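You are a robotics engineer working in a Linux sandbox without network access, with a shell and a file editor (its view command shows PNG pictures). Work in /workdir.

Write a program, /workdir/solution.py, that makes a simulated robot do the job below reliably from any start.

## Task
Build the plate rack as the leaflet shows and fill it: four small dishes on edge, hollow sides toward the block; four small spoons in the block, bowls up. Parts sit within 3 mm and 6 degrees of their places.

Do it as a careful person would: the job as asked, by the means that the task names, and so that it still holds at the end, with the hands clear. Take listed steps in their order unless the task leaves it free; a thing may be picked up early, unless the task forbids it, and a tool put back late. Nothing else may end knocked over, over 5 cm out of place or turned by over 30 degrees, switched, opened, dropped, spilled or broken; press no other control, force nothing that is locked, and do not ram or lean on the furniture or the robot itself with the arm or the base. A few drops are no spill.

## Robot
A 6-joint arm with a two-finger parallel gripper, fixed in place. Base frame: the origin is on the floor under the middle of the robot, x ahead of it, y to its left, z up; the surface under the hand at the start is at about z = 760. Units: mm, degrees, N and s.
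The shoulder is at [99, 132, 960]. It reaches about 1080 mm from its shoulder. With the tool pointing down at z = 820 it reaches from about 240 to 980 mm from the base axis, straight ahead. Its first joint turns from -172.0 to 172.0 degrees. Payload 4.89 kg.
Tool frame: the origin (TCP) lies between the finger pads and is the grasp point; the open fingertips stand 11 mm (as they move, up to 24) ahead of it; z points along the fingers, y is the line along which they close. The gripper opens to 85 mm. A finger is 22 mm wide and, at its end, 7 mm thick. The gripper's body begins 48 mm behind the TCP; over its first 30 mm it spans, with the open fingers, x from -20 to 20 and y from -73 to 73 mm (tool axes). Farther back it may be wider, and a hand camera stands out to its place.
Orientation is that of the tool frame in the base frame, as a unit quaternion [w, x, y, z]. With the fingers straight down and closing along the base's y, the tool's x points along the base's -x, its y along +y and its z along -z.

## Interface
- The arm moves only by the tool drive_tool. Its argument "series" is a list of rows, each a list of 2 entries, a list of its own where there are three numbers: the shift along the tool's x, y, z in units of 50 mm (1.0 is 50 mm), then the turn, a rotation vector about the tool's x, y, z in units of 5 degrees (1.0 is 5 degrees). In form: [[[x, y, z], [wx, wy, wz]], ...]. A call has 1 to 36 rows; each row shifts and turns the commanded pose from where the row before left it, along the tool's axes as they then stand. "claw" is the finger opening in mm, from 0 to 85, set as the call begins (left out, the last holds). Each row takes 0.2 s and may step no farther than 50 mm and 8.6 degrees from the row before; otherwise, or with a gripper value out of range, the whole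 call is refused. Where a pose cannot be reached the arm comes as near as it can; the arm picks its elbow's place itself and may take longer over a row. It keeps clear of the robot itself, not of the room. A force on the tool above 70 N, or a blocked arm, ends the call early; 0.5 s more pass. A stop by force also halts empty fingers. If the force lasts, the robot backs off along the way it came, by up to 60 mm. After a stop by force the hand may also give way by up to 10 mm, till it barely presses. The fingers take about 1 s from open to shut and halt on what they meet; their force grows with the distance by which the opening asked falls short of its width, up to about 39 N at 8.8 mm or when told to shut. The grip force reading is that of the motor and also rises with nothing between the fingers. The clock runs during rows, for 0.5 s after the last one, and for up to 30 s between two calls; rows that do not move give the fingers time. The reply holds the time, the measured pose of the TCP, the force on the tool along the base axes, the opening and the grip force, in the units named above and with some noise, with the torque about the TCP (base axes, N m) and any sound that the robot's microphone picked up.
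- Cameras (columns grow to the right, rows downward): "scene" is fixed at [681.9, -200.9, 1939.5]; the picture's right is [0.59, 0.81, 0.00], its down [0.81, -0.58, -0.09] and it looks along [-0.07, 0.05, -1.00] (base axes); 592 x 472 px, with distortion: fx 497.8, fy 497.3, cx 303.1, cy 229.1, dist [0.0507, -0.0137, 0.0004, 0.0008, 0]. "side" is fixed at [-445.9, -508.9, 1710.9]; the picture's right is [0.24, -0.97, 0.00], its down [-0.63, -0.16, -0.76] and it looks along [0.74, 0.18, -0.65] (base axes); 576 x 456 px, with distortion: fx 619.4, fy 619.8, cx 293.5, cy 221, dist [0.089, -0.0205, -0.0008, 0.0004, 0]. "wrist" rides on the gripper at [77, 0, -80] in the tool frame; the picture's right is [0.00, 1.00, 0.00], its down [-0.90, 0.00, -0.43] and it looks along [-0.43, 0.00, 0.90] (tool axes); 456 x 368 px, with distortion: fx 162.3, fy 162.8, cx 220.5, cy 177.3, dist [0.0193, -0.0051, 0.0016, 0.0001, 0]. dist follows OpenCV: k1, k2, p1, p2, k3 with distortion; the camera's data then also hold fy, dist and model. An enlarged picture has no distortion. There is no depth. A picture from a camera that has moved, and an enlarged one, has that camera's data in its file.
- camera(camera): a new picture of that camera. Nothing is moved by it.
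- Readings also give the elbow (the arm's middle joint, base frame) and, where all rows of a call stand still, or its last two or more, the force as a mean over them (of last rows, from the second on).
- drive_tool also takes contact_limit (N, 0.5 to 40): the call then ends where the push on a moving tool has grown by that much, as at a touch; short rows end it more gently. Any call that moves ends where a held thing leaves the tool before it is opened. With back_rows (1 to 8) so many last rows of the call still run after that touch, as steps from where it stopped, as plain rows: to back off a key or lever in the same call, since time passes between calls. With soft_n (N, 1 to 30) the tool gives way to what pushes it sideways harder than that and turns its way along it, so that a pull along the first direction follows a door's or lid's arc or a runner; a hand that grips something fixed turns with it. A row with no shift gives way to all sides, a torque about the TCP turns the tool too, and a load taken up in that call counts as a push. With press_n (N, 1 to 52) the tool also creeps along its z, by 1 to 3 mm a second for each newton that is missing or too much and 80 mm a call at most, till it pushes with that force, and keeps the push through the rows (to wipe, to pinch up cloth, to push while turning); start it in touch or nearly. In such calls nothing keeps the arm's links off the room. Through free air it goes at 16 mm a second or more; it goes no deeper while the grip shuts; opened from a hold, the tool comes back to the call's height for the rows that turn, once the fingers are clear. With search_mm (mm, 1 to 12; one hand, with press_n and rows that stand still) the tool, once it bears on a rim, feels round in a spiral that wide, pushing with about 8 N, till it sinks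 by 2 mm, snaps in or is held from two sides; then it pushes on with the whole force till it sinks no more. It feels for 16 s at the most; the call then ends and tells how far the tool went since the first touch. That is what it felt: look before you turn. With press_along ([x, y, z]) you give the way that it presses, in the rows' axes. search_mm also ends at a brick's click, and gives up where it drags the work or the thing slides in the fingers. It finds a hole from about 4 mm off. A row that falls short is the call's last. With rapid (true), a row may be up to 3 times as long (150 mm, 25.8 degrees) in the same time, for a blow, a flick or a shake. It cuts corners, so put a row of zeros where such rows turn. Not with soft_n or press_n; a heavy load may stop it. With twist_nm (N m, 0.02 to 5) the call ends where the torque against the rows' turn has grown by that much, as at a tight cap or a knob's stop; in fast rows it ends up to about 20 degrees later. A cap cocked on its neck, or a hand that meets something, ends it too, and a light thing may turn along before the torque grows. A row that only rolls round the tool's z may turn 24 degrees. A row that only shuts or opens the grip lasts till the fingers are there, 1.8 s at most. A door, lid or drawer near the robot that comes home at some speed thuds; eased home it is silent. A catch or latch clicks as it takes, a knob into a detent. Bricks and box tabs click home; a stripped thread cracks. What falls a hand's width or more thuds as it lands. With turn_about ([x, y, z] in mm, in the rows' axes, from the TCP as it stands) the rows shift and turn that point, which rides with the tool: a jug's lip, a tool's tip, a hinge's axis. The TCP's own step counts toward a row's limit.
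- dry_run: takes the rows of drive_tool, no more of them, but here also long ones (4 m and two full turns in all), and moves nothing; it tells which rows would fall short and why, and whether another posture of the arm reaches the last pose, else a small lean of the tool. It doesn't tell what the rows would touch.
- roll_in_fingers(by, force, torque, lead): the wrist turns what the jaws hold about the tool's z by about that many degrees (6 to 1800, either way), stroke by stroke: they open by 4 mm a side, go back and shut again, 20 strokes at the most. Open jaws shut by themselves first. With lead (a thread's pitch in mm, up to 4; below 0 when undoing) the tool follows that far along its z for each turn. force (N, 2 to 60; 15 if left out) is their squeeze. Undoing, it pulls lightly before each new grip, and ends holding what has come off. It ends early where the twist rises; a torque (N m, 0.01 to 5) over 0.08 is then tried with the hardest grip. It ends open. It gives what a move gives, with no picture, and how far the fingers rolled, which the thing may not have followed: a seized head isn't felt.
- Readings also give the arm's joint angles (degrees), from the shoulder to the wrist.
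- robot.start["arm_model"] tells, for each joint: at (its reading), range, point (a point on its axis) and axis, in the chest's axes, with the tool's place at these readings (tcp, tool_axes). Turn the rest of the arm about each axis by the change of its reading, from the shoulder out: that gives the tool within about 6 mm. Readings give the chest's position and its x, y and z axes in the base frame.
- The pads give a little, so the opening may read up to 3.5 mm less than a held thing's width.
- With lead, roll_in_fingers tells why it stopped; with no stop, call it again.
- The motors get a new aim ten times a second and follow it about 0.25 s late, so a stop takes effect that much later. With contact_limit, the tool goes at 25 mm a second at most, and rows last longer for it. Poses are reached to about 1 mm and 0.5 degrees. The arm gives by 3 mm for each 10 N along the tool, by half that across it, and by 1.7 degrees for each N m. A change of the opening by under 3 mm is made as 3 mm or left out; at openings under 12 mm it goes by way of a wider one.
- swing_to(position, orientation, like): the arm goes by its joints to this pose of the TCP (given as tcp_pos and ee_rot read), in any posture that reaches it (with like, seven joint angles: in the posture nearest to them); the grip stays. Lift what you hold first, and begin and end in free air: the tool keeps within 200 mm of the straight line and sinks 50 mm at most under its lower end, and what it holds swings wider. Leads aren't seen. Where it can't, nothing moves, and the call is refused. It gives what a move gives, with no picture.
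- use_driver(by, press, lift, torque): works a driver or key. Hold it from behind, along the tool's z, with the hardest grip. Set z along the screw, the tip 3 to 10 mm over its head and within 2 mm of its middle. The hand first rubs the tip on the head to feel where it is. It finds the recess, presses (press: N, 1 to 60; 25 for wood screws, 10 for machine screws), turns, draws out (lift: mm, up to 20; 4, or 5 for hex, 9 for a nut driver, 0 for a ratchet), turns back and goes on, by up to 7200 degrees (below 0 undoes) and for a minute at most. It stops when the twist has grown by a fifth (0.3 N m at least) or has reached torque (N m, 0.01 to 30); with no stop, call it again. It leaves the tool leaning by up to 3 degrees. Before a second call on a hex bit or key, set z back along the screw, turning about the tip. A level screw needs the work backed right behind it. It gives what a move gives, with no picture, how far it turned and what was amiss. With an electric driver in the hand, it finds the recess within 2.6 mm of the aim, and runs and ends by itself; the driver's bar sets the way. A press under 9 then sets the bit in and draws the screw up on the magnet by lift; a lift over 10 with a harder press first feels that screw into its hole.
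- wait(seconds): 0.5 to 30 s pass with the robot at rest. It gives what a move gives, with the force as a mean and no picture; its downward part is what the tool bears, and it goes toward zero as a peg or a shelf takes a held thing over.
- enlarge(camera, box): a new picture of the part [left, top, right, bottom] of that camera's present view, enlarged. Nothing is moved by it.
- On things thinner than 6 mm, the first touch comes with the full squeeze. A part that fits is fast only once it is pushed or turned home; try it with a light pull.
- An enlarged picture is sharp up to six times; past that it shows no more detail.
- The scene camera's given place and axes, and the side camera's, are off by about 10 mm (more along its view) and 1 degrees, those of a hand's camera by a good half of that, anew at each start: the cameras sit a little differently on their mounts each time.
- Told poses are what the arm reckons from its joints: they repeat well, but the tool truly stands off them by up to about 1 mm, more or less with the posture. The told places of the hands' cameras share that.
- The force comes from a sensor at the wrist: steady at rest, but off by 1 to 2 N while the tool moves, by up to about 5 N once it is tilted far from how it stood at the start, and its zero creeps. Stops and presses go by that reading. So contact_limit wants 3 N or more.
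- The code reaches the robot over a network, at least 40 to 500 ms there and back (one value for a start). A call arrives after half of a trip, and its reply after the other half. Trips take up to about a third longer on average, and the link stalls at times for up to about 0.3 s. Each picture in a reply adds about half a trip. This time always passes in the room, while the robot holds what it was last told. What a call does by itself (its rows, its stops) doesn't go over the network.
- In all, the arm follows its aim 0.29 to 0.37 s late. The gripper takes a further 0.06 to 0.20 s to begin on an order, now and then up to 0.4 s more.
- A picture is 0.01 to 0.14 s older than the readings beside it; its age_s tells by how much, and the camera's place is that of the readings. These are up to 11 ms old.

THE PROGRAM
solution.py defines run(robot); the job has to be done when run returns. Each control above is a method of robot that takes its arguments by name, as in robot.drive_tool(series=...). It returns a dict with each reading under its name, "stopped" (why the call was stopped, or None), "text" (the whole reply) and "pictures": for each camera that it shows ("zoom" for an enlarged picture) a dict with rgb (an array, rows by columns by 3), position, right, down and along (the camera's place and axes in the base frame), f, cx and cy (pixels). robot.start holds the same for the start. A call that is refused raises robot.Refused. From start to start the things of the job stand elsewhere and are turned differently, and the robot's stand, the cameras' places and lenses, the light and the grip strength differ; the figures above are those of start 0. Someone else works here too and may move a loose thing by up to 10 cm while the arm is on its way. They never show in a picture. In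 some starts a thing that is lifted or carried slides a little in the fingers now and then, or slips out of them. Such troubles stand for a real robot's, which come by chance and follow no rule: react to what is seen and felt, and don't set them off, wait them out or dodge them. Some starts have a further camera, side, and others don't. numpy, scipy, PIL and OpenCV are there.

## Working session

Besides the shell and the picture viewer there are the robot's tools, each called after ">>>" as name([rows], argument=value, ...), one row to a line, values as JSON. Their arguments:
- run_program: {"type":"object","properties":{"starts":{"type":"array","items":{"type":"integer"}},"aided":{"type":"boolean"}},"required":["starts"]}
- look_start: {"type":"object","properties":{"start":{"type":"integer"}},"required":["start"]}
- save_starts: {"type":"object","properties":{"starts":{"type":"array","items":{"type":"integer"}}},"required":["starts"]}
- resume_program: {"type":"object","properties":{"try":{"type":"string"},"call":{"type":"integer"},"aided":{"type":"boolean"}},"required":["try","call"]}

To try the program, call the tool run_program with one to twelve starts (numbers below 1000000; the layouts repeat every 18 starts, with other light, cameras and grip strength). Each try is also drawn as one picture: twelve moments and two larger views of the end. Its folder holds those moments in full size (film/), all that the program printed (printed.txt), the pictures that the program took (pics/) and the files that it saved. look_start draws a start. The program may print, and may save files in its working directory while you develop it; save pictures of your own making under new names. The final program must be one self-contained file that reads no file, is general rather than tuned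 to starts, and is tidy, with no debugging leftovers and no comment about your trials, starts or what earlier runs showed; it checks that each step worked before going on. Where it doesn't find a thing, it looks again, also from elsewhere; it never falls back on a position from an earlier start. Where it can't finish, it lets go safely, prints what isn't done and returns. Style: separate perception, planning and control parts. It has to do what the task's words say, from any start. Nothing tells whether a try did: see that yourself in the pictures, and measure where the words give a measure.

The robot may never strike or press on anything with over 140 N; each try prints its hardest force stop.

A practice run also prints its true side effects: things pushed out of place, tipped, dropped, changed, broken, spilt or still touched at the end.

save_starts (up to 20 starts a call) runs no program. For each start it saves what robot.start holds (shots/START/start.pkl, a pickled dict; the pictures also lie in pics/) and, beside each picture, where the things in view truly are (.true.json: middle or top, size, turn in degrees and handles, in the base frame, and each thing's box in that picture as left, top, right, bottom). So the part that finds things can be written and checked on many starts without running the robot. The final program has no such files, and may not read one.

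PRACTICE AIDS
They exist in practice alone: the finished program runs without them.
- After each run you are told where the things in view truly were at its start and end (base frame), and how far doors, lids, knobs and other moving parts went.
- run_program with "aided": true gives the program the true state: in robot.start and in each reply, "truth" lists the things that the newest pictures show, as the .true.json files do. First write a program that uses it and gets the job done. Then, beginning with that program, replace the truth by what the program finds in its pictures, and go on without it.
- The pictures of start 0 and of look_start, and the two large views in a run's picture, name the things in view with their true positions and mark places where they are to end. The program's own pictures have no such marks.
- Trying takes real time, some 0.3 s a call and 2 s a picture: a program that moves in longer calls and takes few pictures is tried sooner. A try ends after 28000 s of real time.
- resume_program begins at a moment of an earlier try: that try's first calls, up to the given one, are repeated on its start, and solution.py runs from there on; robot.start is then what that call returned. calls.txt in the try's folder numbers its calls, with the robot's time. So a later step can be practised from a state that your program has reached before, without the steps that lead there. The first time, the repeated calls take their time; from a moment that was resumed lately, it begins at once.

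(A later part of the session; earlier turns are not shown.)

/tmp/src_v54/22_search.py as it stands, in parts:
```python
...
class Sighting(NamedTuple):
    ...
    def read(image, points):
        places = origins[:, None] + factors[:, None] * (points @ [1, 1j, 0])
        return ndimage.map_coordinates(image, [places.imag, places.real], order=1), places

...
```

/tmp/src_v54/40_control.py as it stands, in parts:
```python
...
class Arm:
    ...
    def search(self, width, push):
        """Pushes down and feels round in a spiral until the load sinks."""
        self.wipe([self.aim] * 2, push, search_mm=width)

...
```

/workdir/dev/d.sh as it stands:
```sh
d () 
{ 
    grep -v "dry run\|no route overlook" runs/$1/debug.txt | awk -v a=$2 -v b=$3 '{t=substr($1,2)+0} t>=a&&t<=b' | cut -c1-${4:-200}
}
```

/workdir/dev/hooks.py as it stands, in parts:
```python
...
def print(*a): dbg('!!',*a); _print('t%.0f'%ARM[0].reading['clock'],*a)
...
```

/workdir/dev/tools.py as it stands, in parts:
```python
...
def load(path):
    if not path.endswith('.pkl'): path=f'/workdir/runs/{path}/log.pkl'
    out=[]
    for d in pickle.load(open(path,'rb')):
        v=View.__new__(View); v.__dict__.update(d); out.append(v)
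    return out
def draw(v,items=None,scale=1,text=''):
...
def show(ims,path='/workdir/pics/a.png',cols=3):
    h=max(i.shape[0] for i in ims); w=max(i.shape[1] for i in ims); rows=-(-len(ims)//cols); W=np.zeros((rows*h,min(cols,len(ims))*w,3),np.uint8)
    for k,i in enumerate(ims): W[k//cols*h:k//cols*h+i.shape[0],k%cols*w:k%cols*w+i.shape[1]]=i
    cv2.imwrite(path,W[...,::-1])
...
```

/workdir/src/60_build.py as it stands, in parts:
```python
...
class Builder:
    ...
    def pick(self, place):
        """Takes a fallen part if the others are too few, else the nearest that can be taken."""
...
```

>>> run_program(starts=[136,137,138,142])

```text
start 136: the program ran to its end; ended at 4838 s after 4215 calls; force stops 0; side effects: none; picture: runs/061_start136/film.png
truly, at the start (base frame, mm): plate rack base middle [509.0, -269.0, 776.0], turned -135.0 degrees; wire divider middle [358.0, -420.0, 833.0], turned -135.0 degrees; wire divider middle [336.0, -442.0, 833.0], turned -135.0 degrees; wire divider middle [313.0, -465.0, 833.0], turned -135.0 degrees; wire divider middle [290.0, -487.0, 833.0], turned -135.0 degrees; wire divider middle [268.0, -510.0, 833.0], turned -135.0 degrees; small steel dish middle [794.0, 83.0, 777.0], turned 39.0 degrees; small steel dish middle [665.0, -22.0, 777.0], turned 39.0 degrees; small steel dish middle [924.0, -37.0, 777.0], turned -50.0 degrees; small steel dish middle [770.0, -150.0, 777.0], turned 39.0 degrees; spoon block middle [365.0, -207.0, 790.0], turned 169.0 degrees; small steel spoon middle [212.0, -499.0, 778.0], turned -135.0 degrees; small steel spoon middle [189.0, -522.0, 778.0], turned -135.0 degrees; small steel spoon middle [167.0, -545.0, 778.0], turned -135.0 degrees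; small steel spoon middle [144.0, -567.0, 778.0], turned -135.0 degrees; large blue board middle [782.0, -34.0, 764.0], turned -141.0 degrees
truly, at the end (base frame, mm): plate rack base middle [509.0, -269.0, 776.0], turned -135.0 degrees; wire divider middle [598.0, -181.0, 831.0], turned -135.0 degrees; wire divider middle [579.0, -200.0, 831.0], turned -135.0 degrees; wire divider middle [558.0, -221.0, 831.0], turned -135.0 degrees; wire divider middle [536.0, -242.0, 831.0], turned -135.0 degrees; wire divider middle [513.0, -265.0, 831.0], turned -135.0 degrees; small steel dish middle [550.0, -230.0, 849.0], turned -44.0 degrees; small steel dish middle [527.0, -249.0, 850.0], turned -46.0 degrees; small steel dish middle [570.0, -209.0, 849.0], turned 131.0 degrees; small steel dish middle [186.0, -361.0, 776.0], turned -62.0 degrees; spoon block middle [446.0, -332.0, 810.0], turned -135.0 degrees; small steel spoon middle [212.0, -500.0, 778.0], turned -135.0 degrees; small steel spoon middle [189.0, -522.0, 778.0], turned -135.0 degrees; small steel spoon middle [167.0, -545.0, 778.0], turned -135.0 degrees; small steel spoon middle [144.0, -568.0, 778.0], turned -135.0 degrees; small blue board middle [244.0, -478.0, 771.0], turned -135.0 degrees
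t696 Dish: overturned (made) at 220 -158.
t880 Dish: it is not seen to sit well in the fingers.
t1080 Dish: it did not follow the fingers.
t1445 Dish: overturned (made) at -304 -23.
t1827 Dish: overturned (made) at -397 -159.
t2130 Dish: none can be taken.
t2289 Dish: none can be taken.
t2443 Dish: none can be taken.
t2597 Dish: none can be taken.
t2758 Dish: none can be taken.
t2912 Dish: none can be taken.
t3066 Dish: none can be taken.
t3221 Dish: one is not where it was seen.
t3382 Dish: none can be taken.
t3690 Dish: no way was found to a near view.
t3984 Dish: no way was found to a near view.
t4278 Dish: no way was found to a near view.
t4430 Dish: none can be taken.
t4583 Dish: one is not where it was seen.
t4826 Dish: none can be taken.
t4838 Not done, since a dish could not be set in. Not on the rack: 1 x dish.

start 137: the program ran to its end; ended at 5437 s after 3952 calls; force stops 0; side effects: none; picture: runs/061_start137/film.png
truly, at the start (base frame, mm): plate rack base middle [613.0, -225.0, 776.0], turned -136.0 degrees; wire divider middle [464.0, -384.0, 833.0], turned -135.0 degrees; wire divider middle [442.0, -407.0, 833.0], turned -135.0 degrees; wire divider middle [419.0, -430.0, 833.0], turned -135.0 degrees; wire divider middle [396.0, -452.0, 833.0], turned -135.0 degrees; wire divider middle [374.0, -475.0, 833.0], turned -135.0 degrees; small steel dish middle [876.0, 109.0, 777.0], turned 46.0 degrees; small steel dish middle [762.0, -11.0, 777.0], turned 46.0 degrees; small steel dish middle [1046.0, 17.0, 777.0], turned 62.0 degrees; small steel dish middle [923.0, -149.0, 777.0], turned 174.0 degrees; spoon block middle [404.0, -267.0, 797.0], turned 132.0 degrees; small steel spoon middle [318.0, -464.0, 778.0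], turned -135.0 degrees; small steel spoon middle [296.0, -487.0, 778.0], turned -135.0 degrees; small steel spoon middle [273.0, -509.0, 778.0], turned -135.0 degrees; small steel spoon middle [250.0, -532.0, 778.0], turned -135.0 degrees; small blue board middle [350.0, -442.0, 771.0], turned -135.0 degrees
truly, at the end (base frame, mm): plate rack base middle [617.0, -225.0, 776.0], turned -136.0 degrees; wire divider middle [707.0, -138.0, 831.0], turned -136.0 degrees; wire divider middle [683.0, -161.0, 831.0], turned -136.0 degrees; wire divider middle [666.0, -178.0, 831.0], turned -136.0 degrees; wire divider middle [644.0, -199.0, 831.0], turned -136.0 degrees; wire divider middle [621.0, -221.0, 831.0], turned -136.0 degrees; small steel dish middle [361.0, -254.0, 773.0], turned -7.0 degrees; small steel dish middle [255.0, -362.0, 774.0], turned -149.0 degrees; small steel dish middle [656.0, -185.0, 850.0], turned -45.0 degrees; small steel dish middle [637.0, -209.0, 850.0], turned 134.0 degrees; spoon block middle [552.0, -288.0, 810.0], turned -136.0 degrees; small steel spoon middle [302.0, -499.0, 778.0], turned -132.0 degrees; small steel spoon middle [294.0, -509.0, 781.0], turned -134.0 degrees; small steel spoon middle [286.0, -519.0, 778.0], turned -144.0 degrees; small steel spoon middle [264.0, -540.0, 778.0], turned -138.0 degrees; small blue board middle [367.0, -454.0, 771.0], turned -137.0 degrees
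t754 Dish: overturned (made) at 192 -132.
t943 Dish: it is not seen to sit well in the fingers.
t1153 Dish: it is not seen to sit well in the fingers.
t1349 Dish: the fingers met something beside it.
t1519 Dish: the fingers met something beside it.
t1716 Dish: the fingers met something beside it.
t2085 Dish: overturned (made) at 115 -209.
t2411 Dish: the fingers met something beside it.
t2585 Dish: the fingers met something beside it.
t2772 Dish: the fingers met something beside it.
t2973 Dish: the fingers met something beside it.
t3158 Dish: the fingers met something beside it.
t3338 Dish: the fingers met something beside it.
t3535 Dish: it did not follow the fingers.
t3784 Dish: none can be taken.
t4082 Dish: none can be taken.
t4314 Dish: none can be taken.
t4547 Dish: none can be taken.
t4734 Dish: none can be taken.
t4921 Dish: one is not where it was seen.
t5195 Dish: none can be taken.
t5426 Dish: none can be taken.
t5437 Not done, since a dish could not be set in. Not on the rack: 2 x dish.

start 138: the program ran to its end; ended at 7759 s after 4616 calls; force stops 0; side effects: rack plate on the floor; picture: runs/061_start138/film.png
truly, at the start (base frame, mm): plate rack base middle [452.0, -272.0, 776.0], turned -130.0 degrees; wire divider middle [323.0, -455.0, 833.0], turned -135.0 degrees; wire divider middle [300.0, -478.0, 833.0], turned -135.0 degrees; wire divider middle [278.0, -500.0, 833.0], turned -135.0 degrees; wire divider middle [255.0, -523.0, 833.0], turned -135.0 degrees; wire divider middle [232.0, -545.0, 833.0], turned -135.0 degrees; small steel dish middle [767.0, 39.0, 777.0], turned 44.0 degrees; small steel dish middle [647.0, -76.0, 777.0], turned 44.0 degrees; small steel dish middle [890.0, -91.0, 777.0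], turned 44.0 degrees; small steel dish middle [762.0, -195.0, 777.0], turned 44.0 degrees; spoon block middle [216.0, -383.0, 798.0], turned -36.0 degrees; small steel spoon middle [177.0, -535.0, 778.0], turned -135.0 degrees; small steel spoon middle [154.0, -557.0, 778.0], turned -135.0 degrees; small steel spoon middle [132.0, -580.0, 778.0], turned -135.0 degrees; small steel spoon middle [109.0, -603.0, 778.0], turned -135.0 degrees; plate rack leaflet middle [574.0, -472.0, 893.0], turned -135.0 degrees
truly, at the end (base frame, mm): plate rack base middle [451.0, -271.0, 776.0], turned -131.0 degrees; wire divider middle [531.0, -179.0, 831.0], turned -131.0 degrees; wire divider middle [515.0, -197.0, 831.0], turned -131.0 degrees; wire divider middle [496.0, -220.0, 831.0], turned -131.0 degrees; wire divider middle [472.0, -247.0, 831.0], turned -131.0 degrees; wire divider middle [452.0, -270.0, 831.0], turned -131.0 degrees; small steel dish middle [488.0, -228.0, 849.0], turned -39.0 degrees; small steel dish middle [460.0, -260.0, 849.0], turned 138.0 degrees; small steel dish middle [506.0, -205.0, 850.0], turned -37.0 degrees; small steel dish middle [-192.0, -397.0, 9.0], turned 10.0 degrees; spoon block middle [393.0, -340.0, 810.0], turned 50.0 degrees; small steel spoon middle [170.0, -514.0, 779.0], turned -125.0 degrees; small steel spoon middle [149.0, -579.0, 778.0], turned -130.0 degrees; small steel spoon middle [128.0, -589.0, 778.0], turned -133.0 degrees; small steel spoon middle [106.0, -611.0, 778.0], turned -135.0 degrees; plate rack leaflet middle [574.0, -472.0, 893.0], turned -135.0 degrees
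t941 Dish: overturned (made) at 294 -178.
t1166 Dish: the fingers met something beside it.
t1434 Dish: it is not seen to sit well in the fingers.
t1680 Dish: it is not seen to sit well in the fingers.
t1924 Dish: it is not seen to sit well in the fingers.
t2092 Dish: it is not seen to sit well in the fingers.
t2154 Dish: overturned (made) at 285 -139.
t2375 Dish: the fingers met something beside it.
t2625 Dish: it is not seen to sit well in the fingers.
t2888 Dish: it is not in the fingers as it should be.
t3107 Dish: it is not in the fingers as it should be.
t3322 Dish: it is not in the fingers as it should be.
t3740 Dish: overturned (made) at -426 -43.
t4211 Dish: it is not seen to sit well in the fingers.
t4480 Dish: it is not seen to sit well in the fingers.
t4744 Dish: the fingers met something beside it.
t4963 Dish: none can be taken.
t5248 Dish: it is not in the fingers as it should be.
t5517 Dish: it did not follow the fingers.
t5781 Dish: it did not follow the fingers.
t6044 Dish: it did not follow the fingers.
t6331 Dish: it did not follow the fingers.
t6636 Dish: it is not in the fingers as it should be.
t6854 Dish: one is not where it was seen.
t7099 Dish: it is not in the fingers as it should be.
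t7316 Dish: one is not where it was seen.
t7529 Dish: one is not where it was seen.
t7748 Dish: one is not where it was seen.
t7758 Not done, since a dish could not be set in. Not on the rack: 1 x dish.

start 142: the program ran to its end; ended at 4315 s after 3339 calls; force stops 0; side effects: rack plate on the floor; picture: runs/061_start142/film.png
truly, at the start (base frame, mm): plate rack base middle [625.0, -333.0, 776.0], turned -134.0 degrees; wire divider middle [500.0, -490.0, 833.0], turned -135.0 degrees; wire divider middle [477.0, -513.0, 833.0], turned -135.0 degrees; wire divider middle [454.0, -536.0, 833.0], turned -135.0 degrees; wire divider middle [432.0, -558.0, 833.0], turned -135.0 degrees; wire divider middle [409.0, -581.0, 833.0], turned -135.0 degrees; small steel dish middle [928.0, 6.0, 777.0], turned 37.0 degrees; small steel dish middle [795.0, -94.0, 777.0], turned 37.0 degrees; small steel dish middle [1028.0, -126.0, 777.0], turned 37.0 degrees; small steel dish middle [954.0, -294.0, 775.0], turned -147.0 degrees; spoon block middle [373.0, -443.0, 798.0], turned -45.0 degrees; small steel spoon middle [353.0, -570.0, 778.0], turned -135.0 degrees; small steel spoon middle [331.0, -593.0, 778.0], turned -135.0 degrees; small steel spoon middle [308.0, -615.0, 778.0], turned -135.0 degrees; small steel spoon middle [286.0, -638.0, 778.0], turned -135.0 degrees
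truly, at the end (base frame, mm): plate rack base middle [625.0, -333.0, 776.0], turned -134.0 degrees; wire divider middle [713.0, -244.0, 831.0], turned -134.0 degrees; wire divider middle [692.0, -265.0, 831.0], turned -134.0 degrees; wire divider middle [673.0, -284.0, 831.0], turned -134.0 degrees; wire divider middle [652.0, -306.0, 831.0], turned -134.0 degrees; wire divider middle [629.0, -329.0, 831.0], turned -134.0 degrees; small steel dish middle [204.0, -564.0, 777.0], turned 168.0 degrees; small steel dish middle [212.0, -294.0, 9.0], turned 105.0 degrees; small steel dish middle [666.0, -294.0, 850.0], turned -48.0 degrees; small steel dish middle [645.0, -315.0, 850.0], turned 136.0 degrees; spoon block middle [562.0, -397.0, 810.0], turned 46.0 degrees; small steel spoon middle [256.0, -449.0, 778.0], turned -152.0 degrees; small steel spoon middle [215.0, -458.0, 778.0], turned -142.0 degrees; small steel spoon middle [157.0, -407.0, 776.0], turned -173.0 degrees; small steel spoon middle [143.0, -472.0, 778.0], turned -176.0 degrees; large blue board middle [912.0, -110.0, 764.0], turned -143.0 degrees
t777 Dish: overturned (made) at 220 -184.
t976 Dish: it did not follow the fingers.
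t1415 Dish: overturned (made) at -309 -209.
t1786 Dish: overturned (made) at 285 -80.
t1969 Dish: it is not seen to sit well in the fingers.
t2167 Dish: it did not follow the fingers.
t2326 Dish: one is not where it was seen.
t2541 Dish: one is not where it was seen.
t2710 Dish: one is not where it was seen.
t2860 Dish: one is not where it was seen.
t3031 Dish: one is not where it was seen.
t3200 Dish: one is not where it was seen.
t3360 Dish: one is not where it was seen.
t3587 Dish: one is not where it was seen.
t3773 Dish: one is not where it was seen.
t3935 Dish: one is not where it was seen.
t4090 Dish: one is not where it was seen.
t4307 Dish: one is not where it was seen.
t4315 Not done, since a dish could not be set in. Not on the rack: 2 x dish.
```

```bash
cd /workdir && rm -rf /tmp/src_v54 && cp -r src /tmp/src_v54 && source dev/d.sh; for r in 136 142; do echo "=== $r"; d 061_start$r 680 2330 170 | grep -E "inspect dish|wipe|!!|== take|release|no route (draw|take)|creep False|grip 0" ; done
```

```text
=== 136
t696 !! Dish: overturned (made) at 220 -158.
t834   fit inspect dish* [124, 125, 126, 127] q0.40 n360 [ 7. -2.  1.] [-2.  1. -0.] [ 275. -414.  779.] tilt 30
t848   fit inspect dish* [128, 129, 130, 131] q0.75 n360 [-0.  0.  1.] [-0. -1. -0.] [ 261. -413.  783.] tilt 10
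t856 == take dish w 16.5  merit 23 direct z [ 0.73  0.15 -0.67] at [-75. -16.  10.]
t865 grip 0 [ 293.9 -478.9  806.4] F [1.6, 0.22, 4.18] w 5.2 g 23.8  
t880 !! Dish: it is not seen to sit well in the fingers.
t1038   fit inspect dish* [158, 159, 160, 161] q0.71 n360 [-0.  0.  1.] [ 0. -1.  0.] [ 240. -407.  780.] tilt 9
t1051   creep False [0.06 0.   8.97] F [0.2, 0.2, 0.9]
t1056   wipe [-53.9  45.8 -10.8] asked [-54.77  45.77   0.  ]
t1080   fit inspect dish* [162, 163, 164, 165] q0.26 n360 [ 9.  9. 22.] [-1. -8.  0.] [ 200. -367.  759.] tilt 168
t1080 !! Dish: it did not follow the fingers.
t1212   fit inspect dish* [187, 188, 189, 190] q0.25 n349 [-6.  3. -0.] [ 0. -0. -0.] [ 294. -415.  843.] tilt 88
t1227   fit inspect dish* [191, 192, 193, 194] q0.71 n360 [ 1.  0. -0.] [1. 2. 0.] [ 209. -375.  769.] tilt 2
t1240   creep False [-0.35 -0.09  8.19] F [0.0, -0.4, 0.6]
t1244   wipe [-22.6  11.6  -0.2] asked [-23.11  13.23   0.  ]
t1267   fit inspect dish* [195, 196, 197, 198] q0.70 n360 [ 2.  3. -1.] [-10.   5.  -0.] [ 188. -363.  768.] tilt 169
t1267 no route take_by [  70.08 -324.5   769.67] 75 25
t1267 no route take_by [  70.08 -324.5   769.67] 75 25
t1280   fit inspect dish [199, 200] q0.82 n180 [-0. -0.  1.] [1. 2. 0.] [666. -21. 787.] tilt 0
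t1286 == take dish w 16.5  merit 24 direct z [ 0.6  -0.44 -0.67] at [-62.  45.  10.]
t1302 grip 0 [603.6  23.6 826.9] F [-0.6, -0.99, 2.65] w 7.2 g 18.7  
t1342 == release dish w 2.0 
t1391   fit inspect dish* [207, 208, 209, 210] q0.70 n360 [ 0. -0. -0.] [-0. -0.  0.] [ 188. -363.  768.] tilt 169
t1391 no route take_by [  70.18 -324.4   769.78] 87 25
t1391 no route take_by [  70.18 -324.4   769.78] 87 25
t1405   fit inspect dish [211, 212] q0.78 n180 [-0.  0.  1.] [ 1.  1. -0.] [794.  84. 787.] tilt 0
t1408 == take dish w 15.9  merit 17 direct z [ 0.23 -0.71 -0.67] at [-24.  73.  10.]
t1425 grip 0 [770.1 156.6 827.5] F [-0.52, -0.36, 0.83] w 6.4 g 17.2  
t1445 !! Dish: overturned (made) at -304 -23.
t1586   fit inspect dish* [236, 237, 238, 239] q0.31 n350 [ 7. -0.  0.] [ 0.  1. -0.] [ 384. -120.  812.] tilt 83
t1602   fit inspect dish* [240, 241, 242, 243] q0.73 n360 [ 1. -0. -1.] [ 0.  0. -0.] [ 723. -147.  769.] tilt 2
t1614   creep False [-0.12 -0.55  8.54] F [0.5, -0.3, 0.6]
t1625   wipe [-166.2  158.9   -3. ] asked [-167.02  157.9    -0.1 ]
t1648   fit inspect dish* [244, 245, 246, 247] q0.65 n360 [-4. -1.  3.] [-3. -4. -0.] [559.   9. 765.] tilt 174
t1661 == take dish w 15.7  merit -22 direct z [-0.76 -0.55  0.34] at [69. 50. -8.]
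t1673 grip 0 [505.2  74.2 769.5] F [0.47, -1.65, 3.34] w 4.3 g 23.0  
t1715 == release dish w 2.0 
t1764   fit inspect dish* [254, 255, 256, 257] q0.71 n360 [-1.  0. -0.] [0. 0. 0.] [ 188. -363.  768.] tilt 169
t1764 no route take_by [  70.4  -323.75  769.96] 87 25
t1764 no route take_by [  70.4  -323.75  769.96] 87 25
t1779   fit inspect dish [258, 259] q0.76 n180 [-1. -0.  2.] [0. 1. 0.] [924. -37. 787.] tilt 1
t1788 == take dish w 15.9  merit 17 direct z [ 0.08 -0.74 -0.67] at [-8. 76. 10.]
t1804 grip 0 [916.5  38.8 827.9] F [-0.4, -0.26, 1.42] w 6.4 g 25.1  
t1827 !! Dish: overturned (made) at -397 -159.
t1963   fit inspect dish* [283, 284, 285, 286] q0.30 n350 [5. 3. 1.] [ 0.  1. -0.] [ 370. -133.  812.] tilt 84
t1979   fit inspect dish* [287, 288, 289, 290] q0.73 n360 [ 0.  2. -1.] [-3. -0.  0.] [674.  33. 770.] tilt 1
t1990   creep False [0.24 0.32 7.74] F [-0.1, 0.1, 1.3]
t1996   wipe [-48.2  47.1  -1.9] asked [-47.65  47.86   0.  ]
t2017   fit inspect dish* [291, 292, 293, 294] q0.68 n360 [-1.  5.  2.] [-5.  0. -0.] [629.  77. 766.] tilt 174
t2029 == take dish w 16.5  merit -26 direct z [0.29 0.89 0.34] at [-26. -81.  -8.]
t2037 grip 0 [553.6 115.3 765.1] F [0.94, -1.68, 4.81] w 4.3 g 23.5  
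t2080 == release dish w 2.0 
t2130   fit inspect dish* [301, 302, 303, 304] q0.72 n360 [-1.  0. -0.] [1. 1. 0.] [ 188. -363.  768.] tilt 169
t2130 no route take_by [  69.9  -324.36  769.51] 87 25
t2130 no route take_by [  69.9  -324.36  769.51] 87 25
t2130 no route take_by [  69.9  -324.36  769.51] 87 25
t2130 no route take_by [  69.9  -324.36  769.51] 87 25
t2130 !! Dish: none can be taken.
t2269   fit inspect dish* [326, 327, 328, 329] q0.29 n352 [ 1. -1.  9.] [0. 8. 0.] [ 821. -184.  830.] tilt 74
t2289   fit inspect dish* [330, 331, 332, 333] q0.72 n360 [-1. -0. -0.] [1. 0. 0.] [ 188. -363.  768.] tilt 169
t2289 no route take_by [  70.07 -324.37  769.5 ] 87 25
t2289 no route take_by [  70.07 -324.37  769.5 ] 87 25
t2289 no route take_by [  70.07 -324.37  769.5 ] 87 25
t2289 no route take_by [  70.07 -324.37  769.5 ] 87 25
t2289 !! Dish: none can be taken.
=== 142
t717   fit inspect dish [99, 100] q0.85 n180 [ 0. -0.  1.] [ 1.  3. -0.] [795. -95. 786.] tilt 1
t724 == take dish w 16.5  merit 25 direct z [ 0.5  -0.55 -0.67] at [-51.  57.  10.]
t745 grip 0 [745.1 -37.8 827.3] F [0.19, -0.36, 0.24] w 6.7 g 25.4  
t777 !! Dish: overturned (made) at 220 -184.
t917   fit inspect dish* [124, 125, 126, 127] q0.33 n348 [ 8.  3. -2.] [ 0. -3.  0.] [ 496. -554.  819.] tilt 81
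t933   fit inspect dish* [128, 129, 130, 131] q0.71 n360 [-0.  0.  1.] [ 1. -1. -0.] [ 377. -467.  778.] tilt 9
t946   creep False [ 0.29 -0.04  8.63] F [0.2, -1.0, 0.8]
t952   wipe [-51.9  34.9 -10.1] asked [-51.7   34.64   0.  ]
t976   fit inspect dish* [132, 133, 134, 135] q0.26 n360 [ -2. -11.  13.] [-9. 15. -0.] [ 337. -432.  765.] tilt 158
t976 !! Dish: it did not follow the fingers.
t1111   fit inspect dish* [157, 158, 159, 160] q0.32 n348 [ 2.  2. -1.] [ 0. -1. -0.] [ 508. -569.  826.] tilt 81
t1131   fit inspect dish* [161, 162, 163, 164] q0.71 n360 [ 1. -0. -0.] [ 1.  1. -0.] [ 348. -446.  769.] tilt 1
t1144   creep False [-0.23  0.4   8.23] F [0.8, -1.3, 1.0]
t1148   wipe [-21.9  12.3  -0.4] asked [-22.46  13.87  -0.1 ]
t1172   fit inspect dish* [165, 166, 167, 168] q0.71 n360 [ 1.  1. -0.] [-10.   6.  -0.] [ 327. -433.  767.] tilt 170
t1186   fit inspect dish [169, 170] q0.84 n180 [ 0.  0. -1.] [ 1. -0.  0.] [ 954. -296.  784.] tilt 8
t1194 == take dish w 16.5  merit 24 direct z [ 0.23 -0.71 -0.67] at [-24.  73.  10.]
t1212 grip 0 [ 931.3 -225.4  834.1] F [-0.64, -0.98, 1.84] w 6.4 g 29.8  
t1252 == release dish w 2.0 
t1307   fit inspect dish* [177, 178, 179, 180] q0.71 n360 [ 0. -0. -0.] [-0. -0.  0.] [ 327. -433.  768.] tilt 169
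t1320   creep False [-0.12 -0.22  9.28] F [-0.2, -0.5, -0.3]
t1323   wipe [-0.4 -0.2 -1.6] asked [-1.76  0.35 -0.2 ]
t1347   fit inspect dish* [181, 182, 183, 184] q0.70 n360 [-3. -5.  0.] [ 0. -0.  0.] [ 321. -428.  766.] tilt 169
t1347 no route take_by [ 198.58 -407.53  769.2 ] 78 25
t1347 no route take_by [ 198.58 -407.53  769.2 ] 78 25
t1365   fit inspect dish [185, 186] q0.78 n180 [-1.  1.  2.] [0. 1. 0.] [1027. -127.  785.] tilt 0
t1377 == take dish w 16.0  merit 3 direct z [ 0.68 -0.3  -0.67] at [-70.  31.  10.]
t1393 grip 0 [957.6 -96.5 825.3] F [-0.37, 0.17, 1.11] w 6.7 g 25.4  
t1415 !! Dish: overturned (made) at -309 -209.
t1555   fit inspect dish* [210, 211, 212, 213] q0.30 n353 [-1.  0. -0.] [ 0. -0. -0.] [ 501. -214.  827.] tilt 85
t1571   fit inspect dish* [214, 215, 216, 217] q0.66 n360 [-0.  0.  0.] [ 0. -1.  0.] [729. -82. 768.] tilt 5
t1583   creep False [ 0.45 -0.01  8.71] F [-0.4, -0.8, 1.0]
t1588   wipe [-32.4  19.8  -2.3] asked [-32.72  20.3    0.  ]
t1611   fit inspect dish* [218, 219, 220, 221] q0.68 n360 [-0.  3.  3.] [ 1. -2.  0.] [699. -63. 764.] tilt 176
t1622 == take dish w 16.5  merit -17 direct z [-0.1   0.93  0.34] at [  9. -84.  -8.]
t1631 grip 0 [630.5 -13.2 767.8] F [-0.17, 0.44, 1.36] w 4.8 g 35.6  
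t1675 == release dish w 2.0 
t1726   fit inspect dish [228, 229] q0.85 n180 [-0.  0.  0.] [ 1.  1. -0.] [927.   5. 786.] tilt 1
t1735 == take dish w 16.0  merit 17 direct z [ 0.08 -0.74 -0.67] at [-8. 76. 10.]
t1754 grip 0 [918.8  80.7 827.2] F [-1.31, -1.11, 1.58] w 6.7 g 27.8  
t1786 !! Dish: overturned (made) at 285 -80.
t1930   fit inspect dish* [253, 254, 255, 256] q0.71 n360 [ 1.  0. -0.] [ 1. -0. -0.] [ 424. -619.  782.] tilt 10
t1940 == take dish w 16.0  merit 16 direct z [ 0.5  -0.55 -0.67] at [-51.  57.  10.]
t1951 grip 0 [ 466.6 -557.7  804.1] F [-1.9, -1.85, 4.86] w 5.6 g 36.7  
t1969 !! Dish: it is not seen to sit well in the fingers.
t2122   fit inspect dish [283, 284] q0.63 n180 [ 1. -2. -0.] [ 3.  0. -0.] [ 429. -642.  779.] tilt 11
t2137   creep False [ 0.31 -0.24  8.39] F [0.4, -1.1, 2.3]
t2151   wipe [-208.1  101.9  -19.3] asked [-210.58  103.53   -0.1 ]
t2167   fit inspect dish [285, 286] q0.12 n180 [0. 1. 0.] [-2. -4.  0.] [ 219. -539.  777.] tilt 170
t2167 !! Dish: it did not follow the fingers.
t2307   fit inspect dish* [308, 309, 310, 311] q0.61 n360 [-3. -2.  3.] [ 7. -8. -0.] [ 298. -645.  769.] tilt 1
t2326   fit inspect dish* [312, 313, 314, 315] q0.32 n346 [-20.  -8.   4.] [0. 3. 0.] [ 444. -573.  849.] tilt 91
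t2326 !! Dish: one is not where it was seen.
```

```bash
cd /workdir && source dev/d.sh; echo 137; d 061_start137 750 3790 150 | grep -E "inspect dish.* q0.[5-9]|wipe|!!|== take|release|no route (draw|take)|creep False" | head -60; echo 138; d 061_start138 3730 4250 150 | grep -E "inspect dish.* q0.[5-9]|wipe|!!|== take|release|no route (draw|take)|creep False"; grep -c "dry run refused" runs/061_start136/debug.txt;  awk '{t=substr($1,2)+0} t>=1267&&t<=1272' runs/061_start136/debug.txt | cut -c1-130 | head
```

```text
137
t754 !! Dish: overturned (made) at 192 -132.
t917   fit inspect dish* [124, 125, 126, 127] q0.82 n360 [0. 1. 1.] [ 1. -0.  0.] [ 401. -385.  784.] tilt 11
t923 == take dish w 15.6  merit 25 direct z [ 0.23 -0.71 -0.67] at [-24.  73.  10.]
t943 !! Dish: it is not seen to sit well in the fingers.
t1126   fit inspect dish* [156, 157, 158, 159] q0.84 n360 [-0. -1.  1.] [-0. -0.  0.] [ 408. -399.  781.] tilt 9
t1134 == take dish w 15.9  merit 25 direct z [-0.5   0.55 -0.67] at [ 51. -57.  10.]
t1153 !! Dish: it is not seen to sit well in the fingers.
t1333   fit inspect dish* [187, 188, 189, 190] q0.84 n360 [-1.  0.  1.] [-0.  0.  0.] [ 413. -415.  780.] tilt 8
t1339 == take dish w 15.6  merit 25 direct z [ 0.68  0.3  -0.67] at [-70. -31.  10.]
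t1349   creep False [-0.25  2.69  2.91] F [1.1, 3.2, -0.4]
t1349 !! Dish: the fingers met something beside it.
t1499   fit inspect dish* [213, 214, 215, 216] q0.80 n360 [-1.  0.  1.] [0. 0. 0.] [ 414. -417.  780.] tilt 7
t1507 == take dish w 15.6  merit 23 direct z [ 0.23  0.71 -0.67] at [-24. -73.  10.]
t1519   creep False [-1.61  1.31  3.42] F [0.6, 0.5, -0.6]
t1519 !! Dish: the fingers met something beside it.
t1696   fit inspect dish* [243, 244, 245, 246] q0.80 n360 [-1. -0.  0.] [0. 0. 0.] [ 416. -418.  780.] tilt 8
t1704 == take dish w 15.6  merit 23 direct z [ 0.37  0.64 -0.67] at [-38. -66.  10.]
t1716   creep False [-1.6   1.64  3.35] F [0.2, 1.5, -1.3]
t1716 !! Dish: the fingers met something beside it.
t1880   fit inspect dish [273, 274] q0.80 n180 [0. 0. 1.] [ 0.  2. -0.] [ 923. -149.  787.] tilt 1
t1894 == take dish w 15.9  merit 21 direct z [-0.08 -0.74 -0.67] at [ 8. 76. 10.]
t1955 == release dish w 2.0 
t2021   fit inspect dish [282, 283] q0.84 n180 [0. 0. 1.] [1. 1. 0.] [876. 109. 787.] tilt 1
t2036 == take dish w 15.9  merit 17 direct z [ 0.08 -0.74 -0.67] at [-8. 76. 10.]
t2085 !! Dish: overturned (made) at 115 -209.
t2235   fit inspect dish* [307, 308, 309, 310] q0.68 n360 [-1.  1.  1.] [-3. -2.  0.] [ 391. -270.  773.] tilt 11
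t2267   fit inspect dish [315, 316] q0.77 n180 [-2. -0.  2.] [-0.  1. -0.] [1046.   16.  786.] tilt 0
t2278 == take dish w 16.4  merit 14 direct z [ 0.5  -0.55 -0.67] at [-51.  57.  10.]
t2340 == release dish w 2.0 
t2395   fit inspect dish* [323, 324, 325, 326] q0.82 n360 [-1.  0.  0.] [ 0.  0. -0.] [ 419. -420.  780.] tilt 8
t2404 == take dish w 15.9  merit 12 direct z [ 0.08  0.74 -0.67] at [ -8. -76.  10.]
t2411   creep False [-2.39 -0.02  3.3 ] F [0.3, -0.5, -1.5]
t2411 !! Dish: the fingers met something beside it.
t2567   fit inspect dish* [349, 350, 351, 352] q0.76 n360 [-1. -0.  1.] [ 0. -0. -0.] [ 422. -422.  780.] tilt 8
t2577 == take dish w 15.6  merit 12 direct z [-0.08  0.74 -0.67] at [  8. -76.  10.]
t2585   creep False [-2.74 -0.16  3.81] F [-0.6, -1.4, -0.6]
t2585 !! Dish: the fingers met something beside it.
t2757   fit inspect dish* [379, 380, 381, 382] q0.80 n360 [-1. -0.  1.] [-0.  0.  0.] [ 424. -422.  780.] tilt 8
t2762 == take dish w 15.9  merit 11 direct z [-0.37  0.64 -0.67] at [ 38. -66.  10.]
t2772   creep False [-12.81  -6.21  14.26] F [-0.3, -2.6, 0.0]
t2772 !! Dish: the fingers met something beside it.
t2951   fit inspect dish* [409, 410, 411, 412] q0.78 n360 [-1.  0.  1.] [-0.  0.  0.] [ 426. -421.  780.] tilt 8
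t2965 == take dish w 15.9  merit 11 direct z [ 0.5   0.55 -0.67] at [-51. -57.  10.]
t2973   creep False [-1.23  2.06  3.35] F [0.2, 1.5, 0.7]
t2973 !! Dish: the fingers met something beside it.
t3146   fit inspect dish* [439, 440, 441, 442] q0.78 n360 [-1. -0.  1.] [-0.  0. -0.] [ 428. -424.  780.] tilt 8
t3152 == take dish w 16.4  merit 11 direct z [-0.5   0.55 -0.67] at [ 51. -57.  10.]
t3158   creep False [-11.41  -8.51  13.5 ] F [-0.2, -4.6, -0.4]
t3158 !! Dish: the fingers met something beside it.
t3318   fit inspect dish* [465, 466, 467, 468] q0.79 n360 [-1. -0.  2.] [-0.  0. -0.] [ 428. -423.  780.] tilt 8
t3329 == take dish w 16.4  merit 9 direct z [-0.23  0.71 -0.67] at [ 24. -73.  10.]
t3338   creep False [-10.96  -1.99  13.19] F [0.2, -1.9, -0.5]
t3338 !! Dish: the fingers met something beside it.
t3490   fit inspect dish* [491, 492, 493, 494] q0.71 n360 [-0. -0. -0.] [-0.  1. -0.] [ 429. -423.  779.] tilt 9
t3499   creep False [-0.04  0.06  9.96] F [-1.2, -0.2, 0.8]
t3511   wipe [-173.4   59.8  -12. ] asked [-173.97   61.55    0.  ]
t3535 !! Dish: it did not follow the fingers.
t3685   fit inspect dish* [520, 521, 522, 523] q0.68 n360 [ 0. -1.  1.] [-1. -0.  0.] [ 284. -375.  772.] tilt 8
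t3724   fit inspect dish* [528, 529, 530, 531] q0.67 n360 [ 1.  0. -0.] [-1. -0.  0.] [ 393. -271.  771.] tilt 171
t3741   fit inspect dish* [532, 533, 534, 535] q0.67 n360 [-0.  0.  0.] [0. 0. 0.] [ 284. -375.  770.] tilt 172
138
t3740 !! Dish: overturned (made) at -426 -43.
t3966   fit inspect dish* [477, 478, 479, 480] q0.76 n360 [-0.  1. -0.] [ 1. -1. -0.] [775. -70. 769.] tilt 1
t3984   creep False [0.4  0.01 8.28] F [-1.8, -0.4, 1.6]
t3996   wipe [-169.1  131.8   -4. ] asked [-168.06  130.92    0.  ]
t4025   fit inspect dish* [481, 482, 483, 484] q0.65 n360 [ 4. -2.  4.] [ 0.  5. -0.] [612.  60. 764.] tilt 175
t4040 == take dish w 15.6  merit -23 direct z [ 0.94 -0.    0.34] at [-85.   0.  -8.]
t4106 == release dish w 2.1 
t4183   fit inspect dish* [493, 494, 495, 496] q0.71 n360 [ 0.  0. -0.] [-0.  1. -0.] [ 214. -518.  781.] tilt 6
t4192 == take dish w 16.0  merit 14 direct z [-0.23  0.71 -0.67] at [ 24. -73.  10.]
t4211 !! Dish: it is not seen to sit well in the fingers.
t4237   creep False [-0.3 -1.5  4.3] F [0.0, -0.9, 3.8]
509
t1267   fit inspect dish* [195, 196, 197, 198] q0.70 n360 [ 2.  3. -1.] [-10.   5.  -0.] [ 188. -363.  768.] tilt 169
t1267 dry run refused [  70.08 -324.5   769.67]
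t1267 dry run refused [  70.08 -324.5   769.67]
t1267 dry run refused [  70.08 -324.5   769.67]
t1267 dry run refused [  70.08 -324.5   769.67]
t1267 no route take_by [  70.08 -324.5   769.67] 75 25
t1267 dry run refused [  70.08 -324.5   769.67]
t1267 dry run refused [  70.08 -324.5   769.67]
t1267 dry run refused [  70.08 -324.5   769.67]
t1267 dry run refused [  70.08 -324.5   769.67]
```

```bash
cd /workdir && cat > /tmp/pick.py <<'E'
import re,sys
for r,t in [('061_start136',848),('061_start136',1267),('061_start137',0),('061_start137',2380),('061_start138',0),('061_start142',1930)]:
    ls=[l for l in open(f'/workdir/runs/{r}/debug.txt') if 'inspect dish*' in l and float(re.search(r'q([\d.]+)',l)[1])>.5 and int(l.split()[0][1:])>=t-15]
    print(r,re.search(r'\[(\d+)',ls[0])[1],ls[0][:140].strip(),file=sys.stderr)
    print(r,re.search(r'\[(\d+)',ls[0])[1])
E
python3 /tmp/pick.py > /tmp/pick.txt; cat > /tmp/show.py <<'E'
exec(open('/workdir/dev/tools.py').read().split("if __name__")[0])
ims=[]; C={}
for l in open('/tmp/pick.txt'):
    r,i=l.split()
    if r not in C: C={r:load(r)}
    ims.append(draw(C[r][int(i)],None,1.0,r+' '+i))
show(ims,cols=3)
E
python3 /tmp/show.py
```

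```text
061_start136 128 t848   fit inspect dish* [128, 129, 130, 131] q0.75 n360 [-0.  0.  1.] [-0. -1. -0.] [ 261. -413.  783.] tilt 10
061_start136 195 t1267   fit inspect dish* [195, 196, 197, 198] q0.70 n360 [ 2.  3. -1.] [-10.   5.  -0.] [ 188. -363.  768.] tilt 169
061_start137 124 t917   fit inspect dish* [124, 125, 126, 127] q0.82 n360 [0. 1. 1.] [ 1. -0.  0.] [ 401. -385.  784.] tilt 11
061_start137 323 t2395   fit inspect dish* [323, 324, 325, 326] q0.82 n360 [-1.  0.  0.] [ 0.  0. -0.] [ 419. -420.  780.] tilt 8
061_start138 128 t1138   fit inspect dish* [128, 129, 130, 131] q0.71 n360 [ 0. -0.  1.] [ 0. -1. -0.] [ 169. -482.  784.] tilt 0
061_start142 253 t1930   fit inspect dish* [253, 254, 255, 256] q0.71 n360 [ 1.  0. -0.] [ 1. -0. -0.] [ 424. -619.  782.] tilt 10
```

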